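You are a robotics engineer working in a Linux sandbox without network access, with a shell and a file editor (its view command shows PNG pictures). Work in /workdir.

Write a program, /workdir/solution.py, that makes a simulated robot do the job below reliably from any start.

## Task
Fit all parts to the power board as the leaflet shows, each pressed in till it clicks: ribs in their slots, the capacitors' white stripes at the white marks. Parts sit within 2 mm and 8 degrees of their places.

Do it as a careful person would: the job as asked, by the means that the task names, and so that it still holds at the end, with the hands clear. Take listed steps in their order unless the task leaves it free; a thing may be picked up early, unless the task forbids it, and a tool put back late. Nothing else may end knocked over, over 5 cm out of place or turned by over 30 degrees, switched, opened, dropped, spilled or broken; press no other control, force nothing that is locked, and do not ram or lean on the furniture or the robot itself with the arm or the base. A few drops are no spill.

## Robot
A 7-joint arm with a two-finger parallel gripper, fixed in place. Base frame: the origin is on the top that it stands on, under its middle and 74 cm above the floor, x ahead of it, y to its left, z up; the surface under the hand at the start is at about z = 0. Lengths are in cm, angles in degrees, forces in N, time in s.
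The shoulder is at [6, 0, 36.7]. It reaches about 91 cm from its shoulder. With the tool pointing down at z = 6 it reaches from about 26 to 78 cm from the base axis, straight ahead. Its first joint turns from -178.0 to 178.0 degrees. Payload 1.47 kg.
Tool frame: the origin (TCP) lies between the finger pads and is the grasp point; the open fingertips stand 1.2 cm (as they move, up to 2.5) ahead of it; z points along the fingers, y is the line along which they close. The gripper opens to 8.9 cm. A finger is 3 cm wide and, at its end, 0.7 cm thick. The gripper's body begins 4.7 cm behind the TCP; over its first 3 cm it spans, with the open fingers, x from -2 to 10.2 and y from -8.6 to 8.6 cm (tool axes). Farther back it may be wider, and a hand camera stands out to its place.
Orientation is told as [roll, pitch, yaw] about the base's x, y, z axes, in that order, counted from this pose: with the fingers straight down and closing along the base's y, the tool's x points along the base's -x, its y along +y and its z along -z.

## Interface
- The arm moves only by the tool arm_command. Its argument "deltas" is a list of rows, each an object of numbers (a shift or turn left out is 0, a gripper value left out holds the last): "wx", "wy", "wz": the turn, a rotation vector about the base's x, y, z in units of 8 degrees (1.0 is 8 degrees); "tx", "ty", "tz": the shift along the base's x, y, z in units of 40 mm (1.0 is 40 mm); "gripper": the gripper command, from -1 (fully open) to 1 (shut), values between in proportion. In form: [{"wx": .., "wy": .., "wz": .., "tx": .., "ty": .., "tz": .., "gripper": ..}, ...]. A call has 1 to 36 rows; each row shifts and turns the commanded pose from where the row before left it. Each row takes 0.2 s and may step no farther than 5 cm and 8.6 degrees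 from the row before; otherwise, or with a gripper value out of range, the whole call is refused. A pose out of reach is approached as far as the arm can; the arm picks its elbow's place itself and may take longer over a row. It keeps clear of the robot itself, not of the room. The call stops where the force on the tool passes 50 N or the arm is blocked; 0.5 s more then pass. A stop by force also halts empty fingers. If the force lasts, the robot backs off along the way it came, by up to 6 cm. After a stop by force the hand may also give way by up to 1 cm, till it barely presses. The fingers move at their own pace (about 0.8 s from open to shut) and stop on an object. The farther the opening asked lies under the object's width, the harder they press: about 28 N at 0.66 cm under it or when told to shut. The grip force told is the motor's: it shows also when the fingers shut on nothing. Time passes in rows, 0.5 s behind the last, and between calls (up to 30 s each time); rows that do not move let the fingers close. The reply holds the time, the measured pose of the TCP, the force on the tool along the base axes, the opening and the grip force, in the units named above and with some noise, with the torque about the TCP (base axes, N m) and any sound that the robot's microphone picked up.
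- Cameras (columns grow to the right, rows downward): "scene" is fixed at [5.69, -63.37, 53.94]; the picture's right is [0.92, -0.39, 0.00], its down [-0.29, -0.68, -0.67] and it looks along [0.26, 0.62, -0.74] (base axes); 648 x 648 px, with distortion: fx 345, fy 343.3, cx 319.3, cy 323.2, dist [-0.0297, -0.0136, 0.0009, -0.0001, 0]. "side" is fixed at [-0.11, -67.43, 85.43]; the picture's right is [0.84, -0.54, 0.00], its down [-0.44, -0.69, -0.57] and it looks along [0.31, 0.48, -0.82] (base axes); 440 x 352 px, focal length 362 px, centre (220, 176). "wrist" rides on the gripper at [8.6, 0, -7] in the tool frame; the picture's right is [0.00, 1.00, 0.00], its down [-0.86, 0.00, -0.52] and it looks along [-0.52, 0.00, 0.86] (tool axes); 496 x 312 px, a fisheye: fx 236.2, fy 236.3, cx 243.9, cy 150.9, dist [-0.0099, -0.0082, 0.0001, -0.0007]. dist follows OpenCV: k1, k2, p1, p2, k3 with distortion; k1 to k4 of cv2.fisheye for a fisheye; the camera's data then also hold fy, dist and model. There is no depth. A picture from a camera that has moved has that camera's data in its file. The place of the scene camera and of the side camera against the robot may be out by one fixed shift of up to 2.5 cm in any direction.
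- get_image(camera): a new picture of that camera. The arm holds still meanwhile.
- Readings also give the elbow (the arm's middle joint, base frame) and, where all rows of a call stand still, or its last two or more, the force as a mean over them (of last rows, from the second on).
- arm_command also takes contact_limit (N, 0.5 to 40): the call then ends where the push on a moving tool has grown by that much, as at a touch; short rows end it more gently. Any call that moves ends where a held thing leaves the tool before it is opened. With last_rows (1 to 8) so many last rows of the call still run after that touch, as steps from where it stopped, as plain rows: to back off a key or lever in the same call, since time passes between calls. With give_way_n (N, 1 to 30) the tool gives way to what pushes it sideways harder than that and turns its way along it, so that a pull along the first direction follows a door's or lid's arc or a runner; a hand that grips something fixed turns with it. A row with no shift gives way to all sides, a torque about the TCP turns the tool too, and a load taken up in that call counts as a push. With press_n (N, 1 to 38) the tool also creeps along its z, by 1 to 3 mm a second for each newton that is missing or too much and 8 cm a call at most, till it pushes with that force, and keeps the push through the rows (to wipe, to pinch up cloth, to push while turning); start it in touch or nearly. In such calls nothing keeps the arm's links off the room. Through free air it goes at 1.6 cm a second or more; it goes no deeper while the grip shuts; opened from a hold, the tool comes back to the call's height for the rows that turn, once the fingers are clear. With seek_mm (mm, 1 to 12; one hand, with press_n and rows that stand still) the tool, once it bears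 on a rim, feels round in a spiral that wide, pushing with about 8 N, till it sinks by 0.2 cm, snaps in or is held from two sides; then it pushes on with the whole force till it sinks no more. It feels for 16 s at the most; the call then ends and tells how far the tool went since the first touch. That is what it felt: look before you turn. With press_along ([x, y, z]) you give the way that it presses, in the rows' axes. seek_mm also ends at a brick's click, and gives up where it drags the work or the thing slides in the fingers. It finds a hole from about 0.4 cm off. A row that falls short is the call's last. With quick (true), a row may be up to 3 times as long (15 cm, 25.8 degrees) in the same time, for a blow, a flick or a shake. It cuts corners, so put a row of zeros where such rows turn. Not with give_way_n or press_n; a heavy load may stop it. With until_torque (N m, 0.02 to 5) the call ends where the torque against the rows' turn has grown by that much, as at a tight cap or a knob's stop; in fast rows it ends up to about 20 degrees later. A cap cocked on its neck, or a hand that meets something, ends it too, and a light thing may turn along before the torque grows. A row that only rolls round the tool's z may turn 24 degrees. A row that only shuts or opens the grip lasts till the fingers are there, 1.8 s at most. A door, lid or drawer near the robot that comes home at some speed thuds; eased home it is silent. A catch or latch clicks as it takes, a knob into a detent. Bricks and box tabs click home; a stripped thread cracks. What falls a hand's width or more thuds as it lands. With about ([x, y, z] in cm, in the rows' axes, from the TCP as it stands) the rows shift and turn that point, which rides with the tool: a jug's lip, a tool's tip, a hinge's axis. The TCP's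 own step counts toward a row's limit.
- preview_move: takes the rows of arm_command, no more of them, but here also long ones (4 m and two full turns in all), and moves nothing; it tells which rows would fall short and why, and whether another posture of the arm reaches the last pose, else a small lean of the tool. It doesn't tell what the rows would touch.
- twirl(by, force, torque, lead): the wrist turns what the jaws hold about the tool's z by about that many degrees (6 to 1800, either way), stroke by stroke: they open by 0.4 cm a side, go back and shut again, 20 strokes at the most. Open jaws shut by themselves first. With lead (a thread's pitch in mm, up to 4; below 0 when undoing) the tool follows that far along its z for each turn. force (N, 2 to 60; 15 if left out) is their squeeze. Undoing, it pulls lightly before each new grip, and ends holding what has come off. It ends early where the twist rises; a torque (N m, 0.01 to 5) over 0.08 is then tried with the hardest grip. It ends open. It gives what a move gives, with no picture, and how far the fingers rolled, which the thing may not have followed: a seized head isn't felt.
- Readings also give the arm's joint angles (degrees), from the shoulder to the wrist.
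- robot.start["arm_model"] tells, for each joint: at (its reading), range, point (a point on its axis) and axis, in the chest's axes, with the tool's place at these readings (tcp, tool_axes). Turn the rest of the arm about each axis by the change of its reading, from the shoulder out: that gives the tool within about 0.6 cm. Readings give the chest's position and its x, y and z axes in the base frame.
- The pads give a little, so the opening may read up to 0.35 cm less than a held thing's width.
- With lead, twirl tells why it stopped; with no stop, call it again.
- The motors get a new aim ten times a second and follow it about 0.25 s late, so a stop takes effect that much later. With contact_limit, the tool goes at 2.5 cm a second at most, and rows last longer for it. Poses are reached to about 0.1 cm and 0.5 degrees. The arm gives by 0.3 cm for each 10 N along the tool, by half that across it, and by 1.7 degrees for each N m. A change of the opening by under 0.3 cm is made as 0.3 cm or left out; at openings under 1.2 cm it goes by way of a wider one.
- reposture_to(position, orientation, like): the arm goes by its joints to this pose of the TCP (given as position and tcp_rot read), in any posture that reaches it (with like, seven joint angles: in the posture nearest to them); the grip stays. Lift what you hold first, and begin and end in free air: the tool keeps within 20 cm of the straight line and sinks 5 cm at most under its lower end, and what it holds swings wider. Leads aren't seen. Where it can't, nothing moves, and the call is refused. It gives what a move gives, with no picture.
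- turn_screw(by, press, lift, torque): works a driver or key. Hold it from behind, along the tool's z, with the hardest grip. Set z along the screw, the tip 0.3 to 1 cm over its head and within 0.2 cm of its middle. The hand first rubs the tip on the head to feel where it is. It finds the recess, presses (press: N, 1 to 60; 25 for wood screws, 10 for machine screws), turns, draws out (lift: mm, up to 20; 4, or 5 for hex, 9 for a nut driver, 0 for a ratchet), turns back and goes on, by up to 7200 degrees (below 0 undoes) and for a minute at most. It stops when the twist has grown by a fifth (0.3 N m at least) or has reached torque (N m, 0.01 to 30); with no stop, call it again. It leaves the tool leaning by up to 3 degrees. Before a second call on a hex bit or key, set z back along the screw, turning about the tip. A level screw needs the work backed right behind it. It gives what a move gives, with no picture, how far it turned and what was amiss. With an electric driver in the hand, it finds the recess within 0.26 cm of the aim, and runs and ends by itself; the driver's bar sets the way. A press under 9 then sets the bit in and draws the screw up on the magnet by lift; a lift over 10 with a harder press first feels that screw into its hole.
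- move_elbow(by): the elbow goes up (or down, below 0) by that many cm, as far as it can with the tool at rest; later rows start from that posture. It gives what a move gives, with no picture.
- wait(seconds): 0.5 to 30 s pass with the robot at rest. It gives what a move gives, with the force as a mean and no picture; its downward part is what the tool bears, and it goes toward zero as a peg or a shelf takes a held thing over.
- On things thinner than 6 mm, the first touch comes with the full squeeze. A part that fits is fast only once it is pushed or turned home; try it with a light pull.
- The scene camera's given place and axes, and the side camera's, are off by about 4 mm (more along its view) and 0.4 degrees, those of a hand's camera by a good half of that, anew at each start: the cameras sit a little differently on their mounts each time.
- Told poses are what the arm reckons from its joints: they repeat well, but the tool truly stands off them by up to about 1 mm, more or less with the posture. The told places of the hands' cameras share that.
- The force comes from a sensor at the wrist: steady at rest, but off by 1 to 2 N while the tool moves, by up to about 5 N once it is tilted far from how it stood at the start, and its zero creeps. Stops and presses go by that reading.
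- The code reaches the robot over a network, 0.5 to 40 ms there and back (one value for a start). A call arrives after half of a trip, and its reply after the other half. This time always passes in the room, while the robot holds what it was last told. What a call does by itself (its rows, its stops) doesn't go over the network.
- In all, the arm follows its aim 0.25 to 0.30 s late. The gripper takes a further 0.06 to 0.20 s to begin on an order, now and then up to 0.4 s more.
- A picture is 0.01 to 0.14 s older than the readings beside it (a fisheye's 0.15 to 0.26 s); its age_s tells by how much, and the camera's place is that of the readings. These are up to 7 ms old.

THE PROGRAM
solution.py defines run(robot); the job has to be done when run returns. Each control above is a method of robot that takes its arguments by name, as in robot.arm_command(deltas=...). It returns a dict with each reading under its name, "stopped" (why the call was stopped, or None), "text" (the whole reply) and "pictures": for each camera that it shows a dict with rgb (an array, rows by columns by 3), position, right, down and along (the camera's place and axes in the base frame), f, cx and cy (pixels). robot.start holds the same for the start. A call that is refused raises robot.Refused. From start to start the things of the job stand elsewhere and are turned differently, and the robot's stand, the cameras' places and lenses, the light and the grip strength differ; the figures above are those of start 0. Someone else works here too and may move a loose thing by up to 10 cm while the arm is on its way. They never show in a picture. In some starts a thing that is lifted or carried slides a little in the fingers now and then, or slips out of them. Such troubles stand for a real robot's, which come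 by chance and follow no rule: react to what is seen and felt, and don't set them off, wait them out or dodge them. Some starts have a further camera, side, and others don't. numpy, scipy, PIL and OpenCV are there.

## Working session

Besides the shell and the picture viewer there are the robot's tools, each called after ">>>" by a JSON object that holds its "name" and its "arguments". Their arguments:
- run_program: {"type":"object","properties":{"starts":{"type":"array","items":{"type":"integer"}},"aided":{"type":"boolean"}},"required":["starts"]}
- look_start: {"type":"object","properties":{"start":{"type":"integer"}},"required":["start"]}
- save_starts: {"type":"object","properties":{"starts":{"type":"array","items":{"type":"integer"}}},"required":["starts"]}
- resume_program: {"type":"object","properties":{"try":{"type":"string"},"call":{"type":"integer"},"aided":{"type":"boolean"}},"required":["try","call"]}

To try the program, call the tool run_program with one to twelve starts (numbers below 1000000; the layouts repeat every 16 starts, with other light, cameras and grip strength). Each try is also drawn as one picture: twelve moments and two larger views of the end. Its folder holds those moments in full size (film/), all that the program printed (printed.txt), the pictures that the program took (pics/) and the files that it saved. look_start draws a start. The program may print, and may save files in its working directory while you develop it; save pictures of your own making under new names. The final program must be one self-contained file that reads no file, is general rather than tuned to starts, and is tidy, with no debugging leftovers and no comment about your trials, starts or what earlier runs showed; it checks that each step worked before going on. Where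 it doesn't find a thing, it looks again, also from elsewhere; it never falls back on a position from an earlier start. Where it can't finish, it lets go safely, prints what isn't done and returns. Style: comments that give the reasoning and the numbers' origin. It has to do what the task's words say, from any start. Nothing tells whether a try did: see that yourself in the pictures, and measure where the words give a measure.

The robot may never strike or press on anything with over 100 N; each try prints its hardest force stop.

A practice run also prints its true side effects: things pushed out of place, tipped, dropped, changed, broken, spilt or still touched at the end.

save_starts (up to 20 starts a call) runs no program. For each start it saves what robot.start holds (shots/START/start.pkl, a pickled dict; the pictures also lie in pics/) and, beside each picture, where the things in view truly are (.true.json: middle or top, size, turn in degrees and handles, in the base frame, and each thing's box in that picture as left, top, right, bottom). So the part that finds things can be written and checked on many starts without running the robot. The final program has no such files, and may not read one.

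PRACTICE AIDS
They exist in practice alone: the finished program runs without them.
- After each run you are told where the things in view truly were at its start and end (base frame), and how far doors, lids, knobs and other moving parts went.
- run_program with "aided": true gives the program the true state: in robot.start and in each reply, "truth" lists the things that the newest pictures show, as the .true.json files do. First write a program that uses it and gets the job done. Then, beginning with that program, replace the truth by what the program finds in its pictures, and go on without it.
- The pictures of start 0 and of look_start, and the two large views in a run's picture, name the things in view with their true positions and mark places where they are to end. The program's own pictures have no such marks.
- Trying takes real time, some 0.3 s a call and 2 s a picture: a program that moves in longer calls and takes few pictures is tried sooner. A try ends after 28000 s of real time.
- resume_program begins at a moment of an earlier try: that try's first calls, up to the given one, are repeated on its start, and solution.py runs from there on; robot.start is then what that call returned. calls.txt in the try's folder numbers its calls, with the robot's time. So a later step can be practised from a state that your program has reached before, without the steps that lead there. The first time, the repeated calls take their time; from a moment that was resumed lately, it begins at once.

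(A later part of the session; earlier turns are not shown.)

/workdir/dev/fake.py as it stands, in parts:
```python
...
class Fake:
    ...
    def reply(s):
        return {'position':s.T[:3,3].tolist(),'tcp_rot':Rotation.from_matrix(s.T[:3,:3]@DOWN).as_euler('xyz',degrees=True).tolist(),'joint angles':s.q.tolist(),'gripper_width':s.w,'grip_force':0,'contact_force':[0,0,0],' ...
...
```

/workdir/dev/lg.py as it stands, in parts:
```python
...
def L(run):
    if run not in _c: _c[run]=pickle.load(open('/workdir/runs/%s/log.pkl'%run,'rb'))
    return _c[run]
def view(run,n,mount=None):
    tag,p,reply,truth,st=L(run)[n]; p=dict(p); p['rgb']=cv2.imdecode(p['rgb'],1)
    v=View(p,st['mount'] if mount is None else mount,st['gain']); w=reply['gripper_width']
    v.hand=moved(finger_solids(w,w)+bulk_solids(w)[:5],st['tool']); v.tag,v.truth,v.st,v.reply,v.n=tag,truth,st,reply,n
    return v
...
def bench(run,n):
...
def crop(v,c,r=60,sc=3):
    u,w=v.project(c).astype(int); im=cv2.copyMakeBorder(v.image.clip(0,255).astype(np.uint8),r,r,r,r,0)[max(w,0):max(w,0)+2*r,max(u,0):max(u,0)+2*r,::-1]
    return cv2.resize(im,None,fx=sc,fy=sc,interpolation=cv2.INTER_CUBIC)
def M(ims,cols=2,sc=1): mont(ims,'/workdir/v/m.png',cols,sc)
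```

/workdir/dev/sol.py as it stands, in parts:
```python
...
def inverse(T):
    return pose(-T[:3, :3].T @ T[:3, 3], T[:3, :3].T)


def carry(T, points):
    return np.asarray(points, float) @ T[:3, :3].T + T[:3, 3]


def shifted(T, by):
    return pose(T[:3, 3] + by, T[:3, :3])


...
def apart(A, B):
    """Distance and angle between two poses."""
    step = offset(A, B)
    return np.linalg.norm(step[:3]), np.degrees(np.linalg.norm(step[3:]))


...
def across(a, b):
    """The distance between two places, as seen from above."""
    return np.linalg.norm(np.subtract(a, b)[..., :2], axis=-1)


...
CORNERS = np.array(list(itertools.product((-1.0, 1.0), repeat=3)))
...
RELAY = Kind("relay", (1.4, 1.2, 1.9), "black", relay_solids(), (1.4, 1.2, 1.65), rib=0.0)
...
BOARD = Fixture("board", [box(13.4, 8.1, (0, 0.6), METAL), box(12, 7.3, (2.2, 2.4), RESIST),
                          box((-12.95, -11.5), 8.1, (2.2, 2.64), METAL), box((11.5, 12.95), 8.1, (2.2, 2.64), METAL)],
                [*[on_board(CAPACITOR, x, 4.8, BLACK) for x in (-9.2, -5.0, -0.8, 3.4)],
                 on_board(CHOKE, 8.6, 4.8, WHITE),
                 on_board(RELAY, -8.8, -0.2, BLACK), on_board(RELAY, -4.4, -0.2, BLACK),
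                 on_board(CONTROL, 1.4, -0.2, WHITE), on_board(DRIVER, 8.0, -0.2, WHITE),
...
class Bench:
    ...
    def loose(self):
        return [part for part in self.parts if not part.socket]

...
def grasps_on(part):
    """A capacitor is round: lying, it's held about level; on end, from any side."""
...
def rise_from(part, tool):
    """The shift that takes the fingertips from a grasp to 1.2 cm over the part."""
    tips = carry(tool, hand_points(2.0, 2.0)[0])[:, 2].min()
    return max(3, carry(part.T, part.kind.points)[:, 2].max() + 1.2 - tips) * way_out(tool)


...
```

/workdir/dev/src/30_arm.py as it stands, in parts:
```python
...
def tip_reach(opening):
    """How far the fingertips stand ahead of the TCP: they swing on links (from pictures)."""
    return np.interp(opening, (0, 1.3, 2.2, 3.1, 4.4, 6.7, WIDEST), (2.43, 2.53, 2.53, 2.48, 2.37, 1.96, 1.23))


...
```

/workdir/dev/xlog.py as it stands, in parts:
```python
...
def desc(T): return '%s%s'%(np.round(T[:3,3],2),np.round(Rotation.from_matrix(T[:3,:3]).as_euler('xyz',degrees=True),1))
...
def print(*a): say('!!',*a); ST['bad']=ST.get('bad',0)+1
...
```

>>> {"name": "run_program", "arguments": {"starts": [51,54,61,49,53,57,58,60,62,63,59,48], "aided": true}}

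```text
start 51: the program ran to its end; ended at 1410 s after 859 calls; force stops 1, the hardest at 50 N; side effects: none; picture: runs/025_start51/film.png
truly, at the start (base frame, cm): capacitor middle [30.6, 76.3, 1.5], turned 61.0 degrees; capacitor middle [50.3, 67.6, 1.5], turned -11.0 degrees; capacitor middle [39.7, 62.9, 1.5], turned 93.0 degrees; capacitor middle [19.5, 65.7, 3.4], turned -94.0 degrees; ring choke middle [44.8, 51.5, 0.9], turned -22.0 degrees; relay middle [22.0, 57.6, 3.0], turned 40.0 degrees; relay middle [24.3, 47.6, 1.6], turned 153.0 degrees; control card middle [32.0, 13.7, 3.2], turned -90.0 degrees; driver card middle [32.0, 20.1, 3.2], turned -90.0 degrees; orange fuse middle [27.6, 20.1, 2.6], turned -90.0 degrees; orange fuse middle [23.6, 13.7, 2.6], turned -90.0 degrees; yellow fuse middle [27.6, 13.7, 2.6], turned -90.0 degrees; orange fuse middle [23.6, 20.1, 2.6], turned -90.0 degrees; short terminal block middle [18.3, 29.2, 0.8], turned -63.0 degrees; long terminal block middle [21.3, 37.6, 0.8], turned -114.0 degrees; power board leaflet middle [58.2, 41.0, 13.3], turned -90.0 degrees
truly, at the end (base frame, cm): capacitor middle [38.9, 46.0, 4.9], turned -90.0 degrees; capacitor middle [38.9, 37.6, 4.9], turned -90.0 degrees; capacitor middle [38.9, 41.8, 4.9], turned -89.0 degrees; capacitor middle [38.8, 50.2, 4.9], turned -89.0 degrees; ring choke middle [38.9, 32.4, 4.8], turned 90.0 degrees; relay middle [34.0, 49.8, 4.3], turned -90.0 degrees; relay middle [34.0, 45.4, 4.3], turned -90.0 degrees; control card middle [34.0, 39.6, 4.7], turned -90.0 degrees; driver card middle [34.0, 33.0, 4.7], turned -91.0 degrees; orange fuse middle [30.9, 50.2, 4.1], turned 90.0 degrees; orange fuse middle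 [28.2, 45.4, 4.1], turned -90.0 degrees; yellow fuse middle [30.9, 45.4, 4.2], turned 90.0 degrees; orange fuse middle [28.2, 50.2, 4.2], turned -90.0 degrees; short terminal block middle [29.8, 38.8, 3.9], turned -90.0 degrees; long terminal block middle [29.8, 33.0, 3.9], turned -90.0 degrees; power board leaflet middle [58.2, 41.0, 13.3], turned -90.0 degrees
END fitted 15 troubles 4 sim 1410 real 1860

start 54: the program ran to its end; ended at 1574 s after 945 calls; force stops 0; side effects: none; picture: runs/025_start54/film.png
truly, at the start (base frame, cm): capacitor middle [71.7, -44.4, 1.5], turned 17.0 degrees; capacitor middle [66.1, -50.9, 1.5], turned -19.0 degrees; capacitor middle [53.4, -45.5, 1.5], turned -71.0 degrees; capacitor middle [76.5, -32.4, 1.5], turned -45.0 degrees; ring choke middle [54.4, -22.7, 1.5], turned -147.0 degrees; relay middle [65.9, -21.7, 1.6], turned 12.0 degrees; relay middle [44.5, -20.7, 1.3], turned -83.0 degrees; control card middle [10.8, -30.5, 3.2], turned -153.0 degrees; driver card middle [16.5, -27.7, 3.2], turned -153.0 degrees; orange fuse middle [14.5, -23.7, 2.6], turned -153.0 degrees; orange fuse middle [7.0, -23.0, 2.6], turned -153.0 degrees; yellow fuse middle [8.8, -26.6, 2.6], turned -153.0 degrees; orange fuse middle [12.7, -20.1, 2.6], turned -153.0 degrees; short terminal block middle [17.1, -31.3, 1.4], turned 79.0 degrees; long terminal block middle [4.2, -56.7, 0.8], turned -5.0 degrees; kitting block middle [59.8, -32.8, 1.3], turned -180.0 degrees
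truly, at the end (base frame, cm): capacitor middle [36.8, -38.9, 4.9], turned -180.0 degrees; capacitor middle [32.6, -38.9, 4.9], turned -178.0 degrees; capacitor middle [41.0, -38.9, 4.9], turned -180.0 degrees; capacitor middle [45.2, -39.0, 4.9], turned -178.0 degrees; ring choke middle [27.4, -38.9, 4.8], turned -180.0 degrees; relay middle [40.4, -34.0, 4.3], turned -180.0 degrees; relay middle [44.8, -34.1, 4.3], turned 180.0 degrees; control card middle [34.6, -34.0, 4.7], turned -180.0 degrees; driver card middle [28.0, -34.0, 4.7], turned -180.0 degrees; orange fuse middle [45.2, -30.9, 4.1], turned 180.0 degrees; orange fuse middle [40.4, -28.2, 4.1], turned 0.0 degrees; yellow fuse middle [40.4, -30.9, 4.2], turned 180.0 degrees; orange fuse middle [45.2, -28.2, 4.1], turned -180.0 degrees; short terminal block middle [33.8, -29.8, 3.9], turned -180.0 degrees; long terminal block middle [28.0, -29.8, 3.9], turned -180.0 degrees; power board leaflet middle [37.2, -57.1, 13.3], turned -180.0 degrees
END fitted 15 troubles 1 sim 1574 real 2090

start 61: the program ran to its end; ended at 1742 s after 1089 calls; force stops 0; side effects: none; picture: runs/025_start61/film.png
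truly, at the start (base frame, cm): capacitor middle [61.0, -32.1, 3.4], turned -162.0 degrees; capacitor middle [63.0, -44.3, 1.5], turned -101.0 degrees; capacitor middle [50.8, -39.5, 1.5], turned -132.0 degrees; capacitor middle [61.3, -25.9, 3.4], turned 148.0 degrees; ring choke middle [71.0, -36.3, 0.9], turned -88.0 degrees; relay middle [71.6, -9.0, 1.3], turned 11.0 degrees; relay middle [76.4, -16.0, 1.3], turned 108.0 degrees; control card middle [5.2, -36.4, 3.2], turned -175.0 degrees; driver card middle [11.6, -35.9, 3.2], turned -175.0 degrees; orange fuse middle [11.2, -31.5, 2.6], turned -175.0 degrees; orange fuse middle [4.5, -28.0, 2.6], turned -175.0 degrees; yellow fuse middle [4.8, -32.0, 2.6], turned -175.0 degrees; orange fuse middle [10.8, -27.5, 2.6], turned -175.0 degrees; short terminal block middle [32.0, -14.5, 0.8], turned 42.0 degrees; long terminal block middle [16.1, -7.9, 0.8], turned -103.0 degrees; kitting block middle [57.1, -25.7, 1.3], turned 178.0 degrees
truly, at the end (base frame, cm): capacitor middle [45.2, -33.9, 4.9], turned -178.0 degrees; capacitor middle [32.6, -33.9, 4.9], turned -180.0 degrees; capacitor middle [36.8, -33.9, 4.9], turned 180.0 degrees; capacitor middle [41.0, -33.9, 4.9], turned -179.0 degrees; ring choke middle [27.4, -33.9, 4.8], turned 0.0 degrees; relay middle [40.4, -29.0, 4.3], turned 180.0 degrees; relay middle [44.8, -29.0, 4.3], turned -179.0 degrees; control card middle [34.6, -29.0, 4.8], turned -180.0 degrees; driver card middle [28.0, -29.0, 4.7], turned -180.0 degrees; orange fuse middle [45.2, -25.9, 4.1], turned 0.0 degrees; orange fuse middle [40.4, -23.2, 4.1], turned 180.0 degrees; yellow fuse middle [40.4, -25.9, 4.2], turned -180.0 degrees; orange fuse middle [45.2, -23.2, 4.1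], turned 0.0 degrees; short terminal block middle [33.8, -24.8, 3.9], turned 179.0 degrees; long terminal block middle [28.0, -24.8, 3.9], turned -180.0 degrees; power board leaflet middle [36.0, -53.2, 13.3], turned 180.0 degrees
END fitted 15 troubles 6 sim 1742 real 2144

start 49: the program ran to its end; ended at 1711 s after 1046 calls; force stops 0; side effects: none; picture: runs/025_start49/film.png
truly, at the start (base frame, cm): capacitor middle [54.4, -17.1, 1.5], turned -5.0 degrees; capacitor middle [48.6, 0.7, 1.5], turned -70.0 degrees; capacitor middle [42.7, -18.3, 1.5], turned 123.0 degrees; capacitor middle [46.9, 5.3, 1.5], turned 160.0 degrees; ring choke middle [30.1, 5.1, 1.4], turned -157.0 degrees; relay middle [23.6, -5.3, 1.3], turned -45.0 degrees; relay middle [56.5, -6.0, 1.3], turned 100.0 degrees; control card middle [12.1, -47.9, 3.2], turned -112.0 degrees; driver card middle [14.6, -42.0, 3.2], turned -112.0 degrees; orange fuse middle [10.5, -40.3, 2.6], turned -112.0 degrees; orange fuse middle [4.3, -44.7, 2.6], turned -112.0 degrees; yellow fuse middle [8.0, -46.2, 2.6], turned -112.0 degrees; orange fuse middle [6.8, -38.8, 2.6], turned -112.0 degrees; short terminal block middle [10.9, -15.2, 0.8], turned 11.0 degrees; long terminal block middle [27.6, -34.6, 1.1], turned -131.0 degrees; kitting block middle [7.3, -42.4, 1.4], turned -112.0 degrees
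truly, at the end (base frame, cm): capacitor middle [25.8, -29.2, 4.9], turned -135.0 degrees; capacitor middle [34.7, -20.3, 5.0], turned -135.0 degrees; capacitor middle [28.8, -26.2, 4.9], turned -136.0 degrees; capacitor middle [31.7, -23.3, 4.9], turned -135.0 degrees; ring choke middle [22.1, -32.9, 4.8], turned 45.0 degrees; relay middle [30.9, -17.1, 4.3], turned -135.0 degrees; relay middle [27.8, -20.2, 4.3], turned -135.0 degrees; control card middle [23.8, -24.3, 4.8], turned -135.0 degrees; driver card middle [19.1, -29.0, 4.7], turned -135.0 degrees; orange fuse middle [27.1, -12.7, 4.1], turned -135.0 degrees; orange fuse middle [29.1, -14.6, 4.2], turned 46.0 degrees; yellow fuse middle [25.7, -18.0, 4.1], turned 44.0 degrees; orange fuse middle [23.8, -16.1, 4.2], turned 45.0 degrees; short terminal block middle [20.2, -21.9, 3.9], turned -135.0 degrees; long terminal block middle [16.1, -26.0, 3.9], turned -135.0 degrees; power board leaflet middle [41.9, -40.5, 13.3], turned -135.0 degrees
END fitted 15 troubles 3 sim 1711 real 2246

start 53: the program ran to its end; ended at 3086 s after 1734 calls; force stops 0; side effects: none; picture: runs/025_start53/film.png
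truly, at the start (base frame, cm): capacitor middle [80.5, 29.2, 1.5], turned -56.0 degrees; capacitor middle [73.6, 24.8, 1.5], turned 71.0 degrees; capacitor middle [60.3, 22.7, 3.4], turned -58.0 degrees; capacitor middle [71.5, 38.6, 1.5], turned 6.0 degrees; ring choke middle [55.3, 17.4, 1.2], turned 57.0 degrees; relay middle [32.0, 10.7, 1.3], turned 101.0 degrees; relay middle [38.9, 25.5, 1.3], turned 171.0 degrees; control card middle [29.4, -18.4, 3.2], turned -126.0 degrees; driver card middle [33.2, -13.2, 3.2], turned -126.0 degrees; orange fuse middle [29.5, -10.6, 2.6], turned -126.0 degrees; orange fuse middle [22.6, -13.5, 2.6], turned -126.0 degrees; yellow fuse middle [25.8, -15.8, 2.6], turned -126.0 degrees; orange fuse middle [26.3, -8.3, 2.6], turned -126.0 degrees; short terminal block middle [29.1, 15.9, 0.8], turned -26.0 degrees; long terminal block middle [26.6, 1.0, 0.8], turned -8.0 degrees; power board leaflet middle [59.3, -12.2, 13.3], turned -130.0 degrees
truly, at the end (base frame, cm): capacitor middle [47.0, -0.9, 4.9], turned -136.0 degrees; capacitor middle [52.9, 5.0, 4.9], turned -135.0 degrees; capacitor middle [55.9, 8.0, 5.0], turned -137.0 degrees; capacitor middle [50.0, 2.0, 4.9], turned -136.0 degrees; ring choke middle [43.3, -4.6, 4.8], turned -135.0 degrees; relay middle [49.2, 8.0, 4.4], turned -135.0 degrees; relay middle [52.2, 11.1, 4.3], turned -134.0 degrees; control card middle [45.0, 4.1, 4.8], turned -135.0 degrees; driver card middle [40.3, -0.7, 4.7], turned -135.0 degrees; orange fuse middle [50.3, 13.6, 4.1], turned 46.0 degrees; orange fuse middle [45.0, 12.2, 4.1], turned 44.0 degrees; yellow fuse middle [46.9, 10.2, 4.1], turned 44.0 degrees; orange fuse middle [48.4, 15.5, 4.2], turned -134.0 degrees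; short terminal block middle [41.4, 6.3, 3.9], turned -135.0 degrees; long terminal block middle [37.3, 2.2, 3.9], turned -135.0 degrees; power board leaflet middle [59.3, -12.2, 13.3], turned -130.0 degrees
END fitted 14 troubles 20 sim 3086 real 3417

start 57: the program ran to its end; ended at 1827 s after 1109 calls; force stops 0; side effects: pb cap on the floor; picture: runs/025_start57/film.png
truly, at the start (base frame, cm): capacitor middle [32.1, 66.6, 1.5], turned 57.0 degrees; capacitor middle [39.0, 54.8, 3.4], turned -145.0 degrees; capacitor middle [35.0, 46.2, 1.5], turned -90.0 degrees; capacitor middle [25.4, 69.7, 1.5], turned -100.0 degrees; ring choke middle [22.3, 28.9, 0.9], turned 89.0 degrees; relay middle [12.8, 57.0, 1.3], turned -53.0 degrees; relay middle [19.4, 39.2, 1.3], turned -68.0 degrees; control card middle [37.6, 4.7, 3.2], turned -97.0 degrees; driver card middle [38.4, 11.0, 3.2], turned -97.0 degrees; orange fuse middle [34.0, 11.6, 2.6], turned -97.0 degrees; orange fuse middle [29.2, 5.7, 2.6], turned -97.0 degrees; yellow fuse middle [33.2, 5.2, 2.6], turned -97.0 degrees; orange fuse middle [30.0, 12.1, 2.6], turned -97.0 degrees; short terminal block middle [22.5, 19.5, 0.8], turned -173.0 degrees; long terminal block middle [41.2, -5.6, 0.8], turned -28.0 degrees; kitting block middle [32.8, 54.8, 1.3], turned -90.0 degrees
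truly, at the end (base frame, cm): capacitor middle [-7.3, 96.2, -72.5], turned -49.0 degrees; capacitor middle [38.9, 40.2, 4.9], turned -90.0 degrees; capacitor middle [38.9, 31.8, 4.9], turned -90.0 degrees; capacitor middle [38.9, 36.0, 4.9], turned -90.0 degrees; ring choke middle [38.9, 22.4, 4.8], turned -90.0 degrees; relay middle [34.0, 39.8, 4.3], turned -90.0 degrees; relay middle [34.0, 35.4, 4.3], turned -91.0 degrees; control card middle [34.0, 29.6, 4.7], turned -90.0 degrees; driver card middle [34.0, 23.0, 4.7], turned -90.0 degrees; orange fuse middle [30.9, 40.2, 4.1], turned 89.0 degrees; orange fuse middle [28.2, 40.2, 4.1], turned 90.0 degrees; yellow fuse middle [30.9, 35.4, 4.1], turned 90.0 degrees; orange fuse middle [28.2, 35.4, 4.2], turned -89.0 degrees; short terminal block middle [29.8, 28.8, 3.9], turned -90.0 degrees; long terminal block middle [29.8, 23.0, 3.9], turned -90.0 degrees; power board leaflet middle [55.2, 30.3, 13.3], turned -86.0 degrees
END fitted 14 troubles 8 sim 1827 real 2293

start 58: the program ran to its end; ended at 1505 s after 898 calls; force stops 0; side effects: none; picture: runs/025_start58/film.png
truly, at the start (base frame, cm): capacitor middle [81.7, 16.4, 1.5], turned 94.0 degrees; capacitor middle [72.7, 17.6, 1.9], turned -6.0 degrees; capacitor middle [70.7, 13.7, 1.5], turned 19.0 degrees; capacitor middle [79.4, 35.3, 1.5], turned -138.0 degrees; ring choke middle [58.6, 20.7, 1.7], turned 24.0 degrees; relay middle [44.7, 32.4, 1.3], turned 83.0 degrees; relay middle [46.5, 23.3, 1.3], turned -166.0 degrees; control card middle [30.0, -10.8, 3.2], turned -128.0 degrees; driver card middle [33.9, -5.7, 3.2], turned -128.0 degrees; orange fuse middle [30.4, -3.0, 2.6], turned -128.0 degrees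; orange fuse middle [23.3, -5.6, 2.6], turned -128.0 degrees; yellow fuse middle [26.5, -8.1, 2.6], turned -128.0 degrees; orange fuse middle [27.2, -0.5, 2.6], turned -128.0 degrees; short terminal block middle [38.1, 19.1, 0.8], turned 29.0 degrees; long terminal block middle [33.3, 6.3, 1.1], turned 122.0 degrees; power board leaflet middle [66.6, -8.6, 13.3], turned -135.0 degrees
truly, at the end (base frame, cm): capacitor middle [90.6, 14.0, 1.5], turned -167.0 degrees; capacitor middle [59.4, 11.5, 4.9], turned -136.0 degrees; capacitor middle [56.5, 8.6, 4.9], turned -134.0 degrees; capacitor middle [53.5, 5.6, 4.9], turned -134.0 degrees; ring choke middle [46.9, -1.1, 4.8], turned -135.0 degrees; relay middle [55.7, 14.7, 4.3], turned -136.0 degrees; relay middle [52.6, 11.5, 4.3], turned -135.0 degrees; control card middle [48.5, 7.5, 4.7], turned -136.0 degrees; driver card middle [43.9, 2.8, 4.7], turned -135.0 degrees; orange fuse middle [53.8, 17.2, 4.1], turned 45.0 degrees; orange fuse middle [48.5, 15.7, 4.1], turned -136.0 degrees; yellow fuse middle [50.4, 13.8, 4.1], turned -135.0 degrees; orange fuse middle [51.9, 19.1, 4.1], turned 45.0 degrees; short terminal block middle [45.0, 9.9, 3.9], turned -136.0 degrees; long terminal block middle [40.9, 5.8, 3.9], turned -136.0 degrees; power board leaflet middle [66.6, -8.6, 13.3], turned -135.0 degrees
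END fitted 14 troubles 8 sim 1505 real 2035

start 60: the program ran to its end; ended at 1335 s after 821 calls; force stops 2, the hardest at 95 N; side effects: none; picture: runs/025_start60/film.png
truly, at the start (base frame, cm): capacitor middle [15.1, 56.3, 1.5], turned 73.0 degrees; capacitor middle [23.6, 45.2, 1.5], turned 41.0 degrees; capacitor middle [22.8, 37.6, 2.1], turned 49.0 degrees; capacitor middle [14.1, 30.2, 3.4], turned -20.0 degrees; ring choke middle [25.8, 14.8, 0.9], turned -171.0 degrees; relay middle [34.4, 21.2, 1.3], turned -179.0 degrees; relay middle [23.9, 31.2, 1.7], turned -21.0 degrees; control card middle [64.6, 32.5, 3.2], turned 4.0 degrees; driver card middle [58.2, 32.1, 3.2], turned 4.0 degrees; orange fuse middle [58.5, 27.6, 2.6], turned 4.0 degrees; orange fuse middle [65.2, 24.1, 2.6], turned 4.0 degrees; yellow fuse middle [64.9, 28.1, 2.6], turned 4.0 degrees; orange fuse middle [58.8, 23.6, 2.6], turned 4.0 degrees; short terminal block middle [57.0, 15.6, 1.4], turned 175.0 degrees; long terminal block middle [72.8, 27.0, 0.8], turned 105.0 degrees; kitting block middle [15.2, 32.8, 1.3], turned 0.0 degrees
truly, at the end (base frame, cm): capacitor middle [34.0, 38.9, 5.0], turned 2.0 degrees; capacitor middle [42.4, 38.9, 4.9], turned 1.0 degrees; capacitor middle [38.2, 38.9, 4.9], turned 1.0 degrees; capacitor middle [29.8, 38.9, 4.9], turned -1.0 degrees; ring choke middle [47.6, 38.9, 4.8], turned 180.0 degrees; relay middle [30.2, 34.0, 4.3], turned 0.0 degrees; relay middle [34.6, 34.0, 4.3], turned 0.0 degrees; control card middle [40.4, 34.0, 4.7], turned 0.0 degrees; driver card middle [47.0, 34.0, 4.7], turned 0.0 degrees; orange fuse middle [29.8, 30.9, 4.2], turned -1.0 degrees; orange fuse middle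 [34.6, 28.2, 4.1], turned 0.0 degrees; yellow fuse middle [34.6, 30.9, 4.1], turned 0.0 degrees; orange fuse middle [29.8, 28.2, 4.1], turned 0.0 degrees; short terminal block middle [41.2, 29.8, 3.9], turned 0.0 degrees; long terminal block middle [47.0, 29.8, 3.9], turned 0.0 degrees; power board leaflet middle [46.4, 55.0, 13.3], turned 2.0 degrees
END fitted 15 troubles 2 sim 1335 real 1737

start 62: the program ran to its end; ended at 1563 s after 919 calls; force stops 0; side effects: none; picture: runs/025_start62/film.png
truly, at the start (base frame, cm): capacitor middle [59.0, -57.6, 1.5], turned -27.0 degrees; capacitor middle [57.9, -51.0, 1.5], turned -86.0 degrees; capacitor middle [51.5, -42.0, 1.5], turned 178.0 degrees; capacitor middle [72.7, -20.4, 1.5], turned -10.0 degrees; ring choke middle [31.2, -24.0, 0.9], turned -74.0 degrees; relay middle [60.2, -13.4, 1.3], turned 39.0 degrees; relay middle [54.1, -10.3, 1.3], turned 154.0 degrees; control card middle [11.8, -33.1, 3.2], turned 179.0 degrees; driver card middle [18.2, -33.3, 3.2], turned 179.0 degrees; orange fuse middle [18.3, -28.8, 2.6], turned 179.0 degrees; orange fuse middle [12.0, -24.7, 2.6], turned 179.0 degrees; yellow fuse middle [11.9, -28.7, 2.6], turned 179.0 degrees; orange fuse middle [18.4, -24.9, 2.6], turned 179.0 degrees; short terminal block middle [28.0, -16.0, 0.8], turned -173.0 degrees; long terminal block middle [17.1, -37.6, 1.3], turned 154.0 degrees; kitting block middle [15.2, -26.7, 1.4], turned 179.0 degrees
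truly, at the end (base frame, cm): capacitor middle [32.6, -38.9, 4.9], turned -180.0 degrees; capacitor middle [45.2, -38.9, 5.0], turned -180.0 degrees; capacitor middle [36.8, -38.9, 4.9], turned 178.0 degrees; capacitor middle [41.0, -38.9, 4.9], turned 179.0 degrees; ring choke middle [27.4, -38.9, 4.8], turned 0.0 degrees; relay middle [40.4, -34.0, 4.3], turned -180.0 degrees; relay middle [44.8, -34.0, 4.3], turned -180.0 degrees; control card middle [34.6, -34.0, 4.7], turned -180.0 degrees; driver card middle [28.0, -34.0, 4.7], turned 179.0 degrees; orange fuse middle [45.2, -30.9, 4.1], turned 0.0 degrees; orange fuse middle [40.4, -28.2, 4.1], turned -180.0 degrees; yellow fuse middle [40.4, -30.9, 4.1], turned 0.0 degrees; orange fuse middle [45.2, -28.2, 4.2], turned 0.0 degrees; short terminal block middle [33.8, -29.8, 3.9], turned -180.0 degrees; long terminal block middle [28.0, -29.8, 3.9], turned -180.0 degrees; power board leaflet middle [30.4, -57.4, 13.3], turned -177.0 degrees
END fitted 15 troubles 3 sim 1563 real 2041

start 63: the program ran to its end; ended at 1746 s after 1036 calls; force stops 0; side effects: none; picture: runs/025_start63/film.png
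truly, at the start (base frame, cm): capacitor middle [65.8, -52.0, 1.5], turned 67.0 degrees; capacitor middle [59.8, -39.0, 3.4], turned 125.0 degrees; capacitor middle [51.2, -38.6, 1.5], turned 0.0 degrees; capacitor middle [70.5, -28.7, 1.5], turned 169.0 degrees; ring choke middle [30.7, -20.0, 0.9], turned 38.0 degrees; relay middle [47.1, -10.9, 1.3], turned 22.0 degrees; relay middle [47.8, -21.4, 1.3], turned -127.0 degrees; control card middle [5.7, -38.8, 3.2], turned 171.0 degrees; driver card middle [12.0, -39.8, 3.2], turned 171.0 degrees; orange fuse middle [12.7, -35.4, 2.6], turned 171.0 degrees; orange fuse middle [7.0, -30.5, 2.6], turned 171.0 degrees; yellow fuse middle [6.4, -34.4, 2.6], turned 171.0 degrees; orange fuse middle [13.3, -31.4, 2.6], turned 171.0 degrees; short terminal block middle [15.0, -23.9, 1.5], turned 147.0 degrees; long terminal block middle [23.0, -44.1, 1.1], turned -179.0 degrees; kitting block middle [59.8, -32.8, 1.3], turned -180.0 degrees
truly, at the end (base frame, cm): capacitor middle [32.6, -38.9, 4.9], turned -179.0 degrees; capacitor middle [45.2, -38.9, 4.9], turned -179.0 degrees; capacitor middle [36.8, -38.9, 4.9], turned -179.0 degrees; capacitor middle [41.0, -38.9, 5.0], turned 179.0 degrees; ring choke middle [27.4, -38.9, 4.8], turned 180.0 degrees; relay middle [44.8, -34.0, 4.3], turned 180.0 degrees; relay middle [40.4, -34.1, 4.3], turned 180.0 degrees; control card middle [34.6, -33.9, 4.7], turned 180.0 degrees; driver card middle [28.0, -34.0, 4.7], turned 180.0 degrees; orange fuse middle [45.2, -30.9, 4.1], turned 180.0 degrees; orange fuse middle [40.4, -28.2, 4.2], turned 0.0 degrees; yellow fuse middle [40.4, -30.9, 4.2], turned -1.0 degrees; orange fuse middle [45.2, -28.2, 4.1], turned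 -1.0 degrees; short terminal block middle [33.8, -29.8, 3.9], turned 180.0 degrees; long terminal block middle [28.0, -29.8, 3.9], turned 180.0 degrees; power board leaflet middle [37.0, -56.8, 13.3], turned -180.0 degrees
END fitted 15 troubles 6 sim 1746 real 2248

start 59: the program ran to its end; ended at 1451 s after 919 calls; force stops 0; side effects: none; picture: runs/025_start59/film.png
truly, at the start (base frame, cm): capacitor middle [76.4, -37.1, 1.5], turned -64.0 degrees; capacitor middle [63.2, -27.4, 3.4], turned 134.0 degrees; capacitor middle [58.6, -44.6, 1.5], turned -178.0 degrees; capacitor middle [75.1, -23.4, 1.5], turned -10.0 degrees; ring choke middle [65.8, -40.1, 0.9], turned 166.0 degrees; relay middle [50.3, -19.1, 1.3], turned -158.0 degrees; relay middle [47.7, -44.2, 1.6], turned -124.0 degrees; control card middle [11.4, -26.6, 3.2], turned 164.0 degrees; driver card middle [17.5, -28.4, 3.2], turned 164.0 degrees; orange fuse middle [18.7, -24.1, 2.6], turned 164.0 degrees; orange fuse middle [13.7, -18.5, 2.6], turned 164.0 degrees; yellow fuse middle [12.6, -22.4, 2.6], turned 164.0 degrees; orange fuse middle [19.9, -20.3, 2.6], turned 164.0 degrees; short terminal block middle [43.7, -15.7, 0.8], turned -162.0 degrees; long terminal block middle [29.6, -11.5, 0.8], turned 23.0 degrees; kitting block middle [62.2, -21.3, 1.3], turned -171.0 degrees
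truly, at the end (base frame, cm): capacitor middle [37.6, -38.9, 4.9], turned -179.0 degrees; capacitor middle [50.2, -38.9, 4.9], turned -179.0 degrees; capacitor middle [41.8, -38.9, 4.9], turned 179.0 degrees; capacitor middle [46.0, -38.9, 4.9], turned 179.0 degrees; ring choke middle [32.4, -38.9, 4.8], turned 180.0 degrees; relay middle [49.8, -34.0, 4.4], turned -179.0 degrees; relay middle [45.4, -34.0, 4.3], turned 180.0 degrees; control card middle [39.6, -34.0, 4.7], turned 180.0 degrees; driver card middle [33.0, -34.0, 4.7], turned 180.0 degrees; orange fuse middle [50.2, -30.9, 4.2], turned 0.0 degrees; orange fuse middle [45.4, -28.2, 4.1], turned 0.0 degrees; yellow fuse middle [45.4, -30.9, 4.1], turned 180.0 degrees; orange fuse middle [50.2, -28.2, 4.1], turned 0.0 degrees; short terminal block middle [38.8, -29.8, 3.9], turned 180.0 degrees; long terminal block middle [33.0, -29.8, 3.9], turned -180.0 degrees; power board leaflet middle [41.0, -58.2, 13.3], turned 180.0 degrees
END fitted 15 troubles 5 sim 1452 real 1871

start 48: the program ran to its end; ended at 2891 s after 1471 calls; force stops 0; side effects: none; picture: runs/025_start48/film.png
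truly, at the start (base frame, cm): capacitor middle [31.8, 11.7, 1.5], turned 72.0 degrees; capacitor middle [45.6, -7.7, 1.5], turned 94.0 degrees; capacitor middle [39.0, -9.4, 3.4], turned -15.0 degrees; capacitor middle [41.2, 4.7, 1.5], turned 167.0 degrees; ring choke middle [53.8, 0.9, 0.9], turned -88.0 degrees; relay middle [12.3, -24.4, 1.3], turned -110.0 degrees; relay middle [27.8, -13.9, 1.8], turned -102.0 degrees; control card middle [26.6, -59.8, 3.2], turned -120.0 degrees; driver card middle [29.8, -54.3, 3.2], turned -120.0 degrees; orange fuse middle [26.0, -52.1, 2.6], turned -120.0 degrees; orange fuse middle [19.3, -55.6, 2.6], turned -120.0 degrees; yellow fuse middle [22.8, -57.6, 2.6], turned -120.0 degrees; orange fuse middle [22.5, -50.0, 2.6], turned -120.0 degrees; short terminal block middle [44.0, -38.4, 1.1], turned 140.0 degrees; long terminal block middle [16.7, -32.1, 0.8], turned 107.0 degrees; power board leaflet middle [58.2, -29.0, 13.3], turned -90.0 degrees
truly, at the end (base frame, cm): capacitor middle [38.9, -28.2, 4.9], turned -90.0 degrees; capacitor middle [38.9, -24.0, 4.9], turned -89.0 degrees; capacitor middle [38.9, -19.8, 4.9], turned -91.0 degrees; capacitor middle [38.9, -32.4, 4.9], turned -90.0 degrees; ring choke middle [66.8, -9.0, 1.2], turned -160.0 degrees; relay middle [34.1, -24.6, 4.3], turned -90.0 degrees; relay middle [34.0, -20.2, 4.3], turned -90.0 degrees; control card middle [34.0, -30.4, 4.7], turned -90.0 degrees; driver card middle [34.0, -37.0, 4.7], turned -90.0 degrees; orange fuse middle [30.9, -19.8, 4.1], turned 90.0 degrees; orange fuse middle [28.2, -19.8, 4.1], turned 90.0 degrees; yellow fuse middle [30.9, -24.6, 4.1], turned -90.0 degrees; orange fuse middle [28.2, -24.6, 4.2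], turned -90.0 degrees; short terminal block middle [29.8, -31.2, 3.9], turned -90.0 degrees; long terminal block middle [29.8, -37.0, 3.9], turned -90.0 degrees; power board leaflet middle [58.2, -29.0, 13.3], turned -90.0 degrees
END fitted 14 troubles 10 sim 2891 real 3470
```

```bash
cd /workdir; grep -n -B7 -A5 "STOP.*force" runs/025_start60/log.txt | cut -c1-230; echo; grep -n -B4 -A4 "STOP.*force" runs/025_start51/log.txt | cut -c1-230
```

```text
125- 733     heard: snap
126- 734   bear  10@0.79 18@0.74 27@0.74 20@0.14 1@0.14 side N 4 drift 0.11 rot 0.5
127- 734   let go at [30.18 33.76  4.28] f [1. 4. 1.]
128- 737 SOCKET 6 relay real 1067
129- 746 EXAMINE [24. 31.  2.] #77-79 relay ERR[-0.03  0.08  0.03] tilt 95/94 yaw -0 []
130- 746 TAKE relay at [24. 31.  2.] cost 11.4 w 2.8 mg 0.40 lean 13->0 table[46. 18.] lying
131- 755   hover #80 moved [-0.05  0.01 -0.  ] ERR[-0.08  0.09  0.03] tilt 95/94 yaw -0
132: 759    STOP stopped in row 1: the force on the tool passed its limit at 95 N (the readings are from after the stop); the c fill/take/grasp/set_opening/follow/follow
133- 760 !! relay: the grip is 0.00 wide, not 2.80
134- 775 EXAMINE [24. 31.  2.] #81-83 relay ERR[-0.08  0.01  0.04] tilt 93/93 yaw -1 []
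135- 775 TAKE relay at [24. 31.  2.] cost 11.5 w 2.8 mg 0.40 lean 15->0 table[46. 18.] lying
136- 786   hover #84 moved [-0.03  0.05 -0.  ] ERR[-0.11  0.06  0.04] tilt 93/93 yaw -1
137: 790    STOP stopped in row 1: the force on the tool passed its limit at 58 N (the readings are from after the stop); the c fill/take/grasp/set_opening/follow/follow
138- 791 !! relay: the grip is 0.00 wide, not 2.80
139- 804 EXAMINE [24. 31.  2.] #85-87 relay ERR[-0.08  0.07  0.05] tilt 92/92 yaw -0 []
140- 804 TAKE relay at [24. 31.  2.] cost 12.7 w 3.8 mg 0.40 lean 2->15 table[46. 18.] lying
141- 814   hover #88 moved [-0.01 -0.03  0.  ] ERR[-0.09  0.04  0.05] tilt 92/92 yaw -0
142- 818   took w 3.80 grip 28

11- 133   press f [-2. -3.  9.] off [-0.09 -0.11  0.55] 
12- 144   bear  7@0.70 13@0.71 17@0.63 22@0.59 25@0.52 29@0.39 26@-0.08 3@-0.08 side N 4 drift 0.08 rot 0.6
13- 144   let go at [38.93 50.08  4.69] f [0. 2. 2.]
14- 161     heard: snap
15: 161    STOP stopped in row 3: the force on the tool passed its limit at 50 N (the readings are from after the stop); the c fill/insert/press_home/bear_down/follow/follow
16- 162   bear TIP 5@0.88 10@0.88 15@0.87 21@0.87 27@0.86 31@0.49 1@0.49 side N 2 drift 0.16 rot 0.5
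17- 163   press_home capacitor True
18- 168   stripe #21 turned 0.7 ERR[ 0.16 -0.03  0.02] tilt 0/1 yaw -1
19- 168 SOCKET 1 capacitor real 348
```

```bash
cd /workdir/dev; cat > t103.py <<'E'
from lg import *
run='025_start60'; ims=[]
for n in (77,78,79,80):
    v=view(run,n); t=[t for t in v.truth if t['name']=='relay' and across(t['centre'],(24,31))<2][0]; ims.append(crop(v,np.array(t['centre']),75,3))
print(t, desc(v.st['tool']), v.reply['gripper_width'])
for n in (81,85): print(L(run)[n][2]['text'][:0])
p=[p for p in bench(run,80).loose() if p.kind is RELAY][0]; print(desc(p.T))
M(ims,2)
E
python3 t103.py; ls ../runs/025_start60; grep -n " 7[56][0-9]\.[0-9] s" ../runs/025_start60/calls.txt | cut -c1-200
```

```text
calls.txt
film
film.png
log.pkl
log.txt
pics
printed.txt
solution.py
table.pkl
444:444 751.1 s arm_command
445:445 752.7 s reposture_to
446:446 753.9 s reposture_to
447:447 755.1 s arm_command
448:448 755.1 s get_image
449:449 756.1 s arm_command
450:450 757.9 s arm_command
451:451 759.1 s arm_command
452:452 760.5 s arm_command
453:453 762.6 s arm_command
454:454 764.2 s arm_command
455:455 766.2 s reposture_to
456:456 767.8 s reposture_to
457:457 768.7 s arm_command
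458:458 768.8 s get_imageTraceback (most recent call last):
  File "/workdir/dev/t103.py", line 4, in <module>
    v=view(run,n); t=[t for t in v.truth if t['name']=='relay' and across(t['centre'],(24,31))<2][0]; ims.append(crop(v,np.array(t['centre']),75,3))
                                                                   ~~~~~~^^^^^^^^^^^^^^^^^^^^^
  File "/workdir/dev/sol.py", line 89, in across
    return np.linalg.norm(np.subtract(a, b)[..., :2], axis=-1)
                          ~~~~~~~~~~~^^^^^^
ValueError: operands could not be broadcast together with shapes (3,) (2,) 
```

View /workdir/v/m.png

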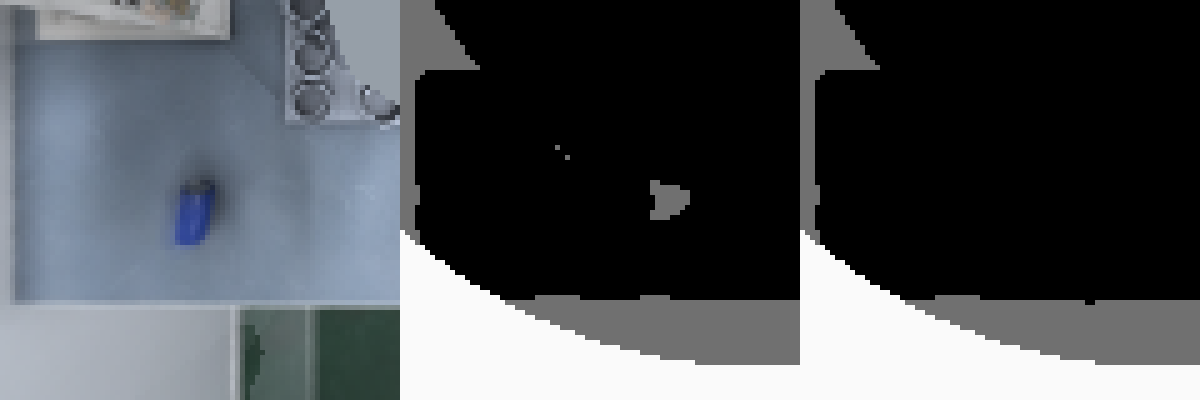

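```bash
cd /workdir/dev; sed -i 's/(24,31))/(24,31,0))/' t103.py; python3 t103.py
```

```text
{'name': 'relay', 'centre': [23.9, 31.2, 1.7], 'size': [2.8, 2.6, 3.8], 'yaw': -21.0, 'tilt': 94, 'foot_top_z': [0.0, 3.4]} [22.29 30.97  7.83] rot [-167.3    4.8 -110.1] 3.93


[23.89 31.28  1.63] rot [ 94.7 -12.5 -21.2]
```

View /workdir/v/m.png

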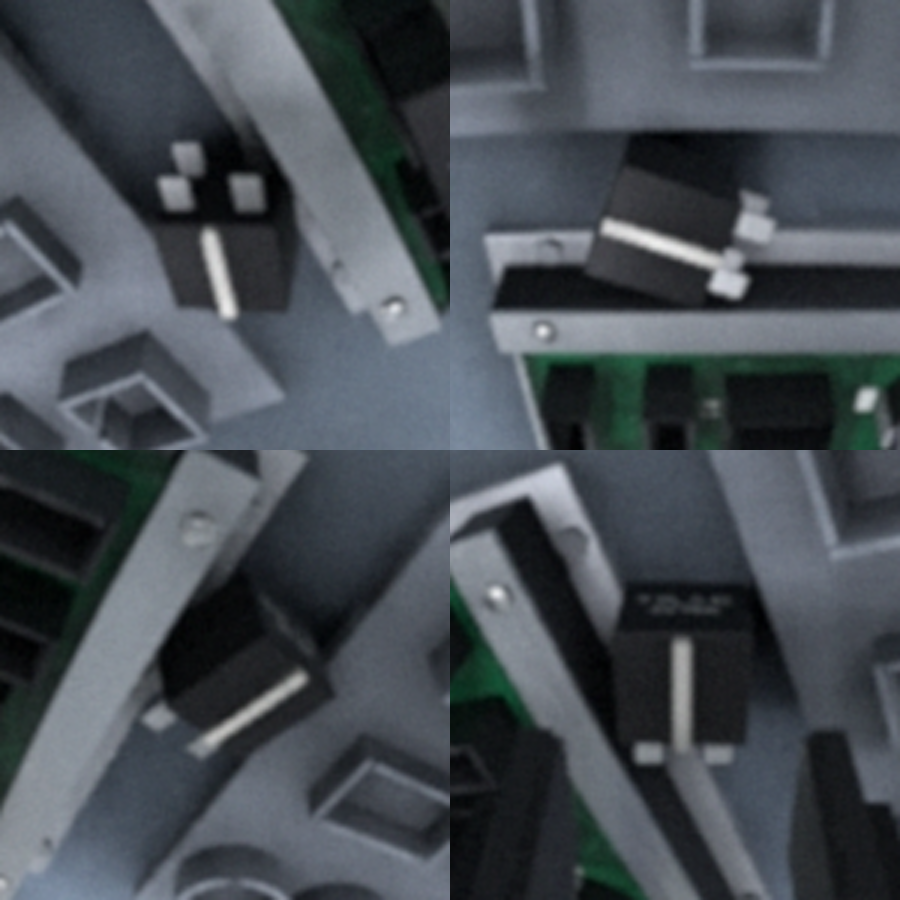

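```bash
cd /workdir/dev; cat > t104.py <<'E'
from lg import *
run='025_start60'
for n in (80,84):
    b=bench(run,n); v=view(run,n); p=[p for p in b.loose() if p.kind is RELAY][0]; B=b.places[BOARD]; hover=v.st['tool']
    G,W,C=grasps_on(p); tools=p.T@G
    k=min(range(len(G)),key=lambda k:sum(np.array(apart(shifted(tools[k],rise_from(p,tools[k])),hover))*[1,.2]))
    t=tools[k]; print('grasp',desc(t),'G',desc(G[k]),W[k],C[k],'board',desc(B))
    for w in (3.9,2.8):
        for s in (-1,1): print(' w',w,'tip corners (board frame)',[carry(inverse(B)@t,(x,s*(w/2+y),tip_reach(w))).round(2).tolist() for x in (-1.5,1.5) for y in (0,.68)])
    print(' relay corners',carry(inverse(B)@p.T,CORNERS*[1.39,1.19,1.42]+[0,0,.44]).round(1).tolist())
E
python3 t104.py
```

```text
grasp [22.9  30.72  4.89] rot [-167.4    4.6 -110.1] G [0.  3.4 0.6] rot [ 90. -90.   0.] 2.8 1.0671019927177916 board [38.91 34.12 -0.  ] rot [-0.2 -0.  -0.3]
 w 3.9 tip corners (board frame) [[-13.15, -2.76, 3.09], [-12.53, -3.0, 3.23], [-14.17, -5.57, 2.84], [-13.55, -5.81, 2.99]]
 w 3.9 tip corners (board frame) [[-16.71, -1.4, 2.25], [-17.33, -1.17, 2.1], [-17.73, -4.21, 2.0], [-18.35, -3.98, 1.86]]
 w 2.8 tip corners (board frame) [[-13.64, -2.57, 2.89], [-13.01, -2.81, 3.03], [-14.65, -5.38, 2.64], [-14.03, -5.62, 2.79]]
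 w 2.8 tip corners (board frame) [[-16.19, -1.59, 2.29], [-16.81, -1.36, 2.14], [-17.21, -4.41, 2.04], [-17.83, -4.17, 1.89]]
 relay corners [[-15.7, -1.5, 0.3], [-16.6, -4.2, 0.0], [-16.2, -1.5, 2.6], [-17.2, -4.2, 2.3], [-13.1, -2.5, 0.9], [-14.1, -5.1, 0.6], [-13.7, -2.5, 3.2], [-14.6, -5.2, 2.9]]
grasp [23.05 30.63  4.9 ] rot [165.4  -3.1  78.2] G [0.  3.4 0.6] rot [90. 90.  0.] 2.8 1.0671019927177916 board [38.91 34.12 -0.  ] rot [-0.2 -0.  -0.3]
 w 3.9 tip corners (board frame) [[-17.37, -4.64, 1.99], [-18.01, -4.5, 1.82], [-16.77, -1.7, 2.16], [-17.41, -1.56, 1.99]]
 w 3.9 tip corners (board frame) [[-13.68, -5.45, 2.97], [-13.04, -5.59, 3.14], [-13.08, -2.52, 3.14], [-12.44, -2.66, 3.31]]
 w 2.8 tip corners (board frame) [[-16.83, -4.75, 2.05], [-17.47, -4.61, 1.88], [-16.23, -1.82, 2.22], [-16.87, -1.68, 2.05]]
 w 2.8 tip corners (board frame) [[-14.18, -5.34, 2.75], [-13.54, -5.48, 2.92], [-13.58, -2.4, 2.92], [-12.94, -2.54, 3.09]]
 relay corners [[-15.7, -1.7, 0.2], [-16.2, -4.5, 0.0], [-16.3, -1.7, 2.5], [-16.8, -4.5, 2.3], [-13.0, -2.3, 0.9], [-13.6, -5.1, 0.7], [-13.6, -2.3, 3.2], [-14.2, -5.1, 3.0]]<sys>:0: UserWarning: Gimbal lock detected. Setting third angle to zero since it is not possible to uniquely determine all angles.
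```

```bash
cd /workdir; grep -n "SOCKET\|!!" runs/025_start53/log.txt | cut -c1-150 | awk 'NR<60'
```

```text
2:  86 SOCKET 0 capacitor real 272
16: 157 SOCKET 1 capacitor real 362
39: 267 SOCKET 2 capacitor real 506
62: 381 SOCKET 3 capacitor real 666
86: 507 SOCKET 4 ring choke real 829
111: 638 SOCKET 5 relay real 990
130: 736 SOCKET 6 relay real 1105
160: 910 !! relay: it doesn't go home
165:1066 !! No view from there: it found no way there; nothing moved
169:1134 !! No close look: can't get a view
170:1144 !! No view from there: no free way
177:1285 !! No close look: can't get a view
180:1308 !! relay: it's nowhere to be seen
181:1320 !! No view from there: no free way
182:1320 !! No view from there: no free way
183:1320 !! No view from there: no free way
190:1515 !! No close look: can't get a view
197:1612 !! No close look: can't get a view
200:1667 !! relay: it's nowhere to be seen
202:1692 !! No close look: can't get a view
217:2092 !! relay: it's nowhere to be seen
225:2211 !! No view from there: no free way
234:2396 !! No view from there: no free way
236:2413 !! relay: it's nowhere to be seen
237:2413 !! GIVEN UP the relay can't be fitted
238:2417 SOCKET 7 control card real 2850
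249:2471 SOCKET 8 driver card real 2899
259:2497 SOCKET 9 yellow fuse real 2920
261:2514 !! yellow fuse: it isn't where it was
274:2618 SOCKET 10 orange fuse real 3026
286:2685 SOCKET 11 orange fuse real 3080
298:2753 SOCKET 12 orange fuse real 3138
309:2799 SOCKET 13 short terminal block real 3175
334:2925 SOCKET 14 long terminal block real 3279
340:2970 !! long terminal block: the held thing left the tool; the commanded pose is now the measured one
374:3086 !! All parts are fitted.
```

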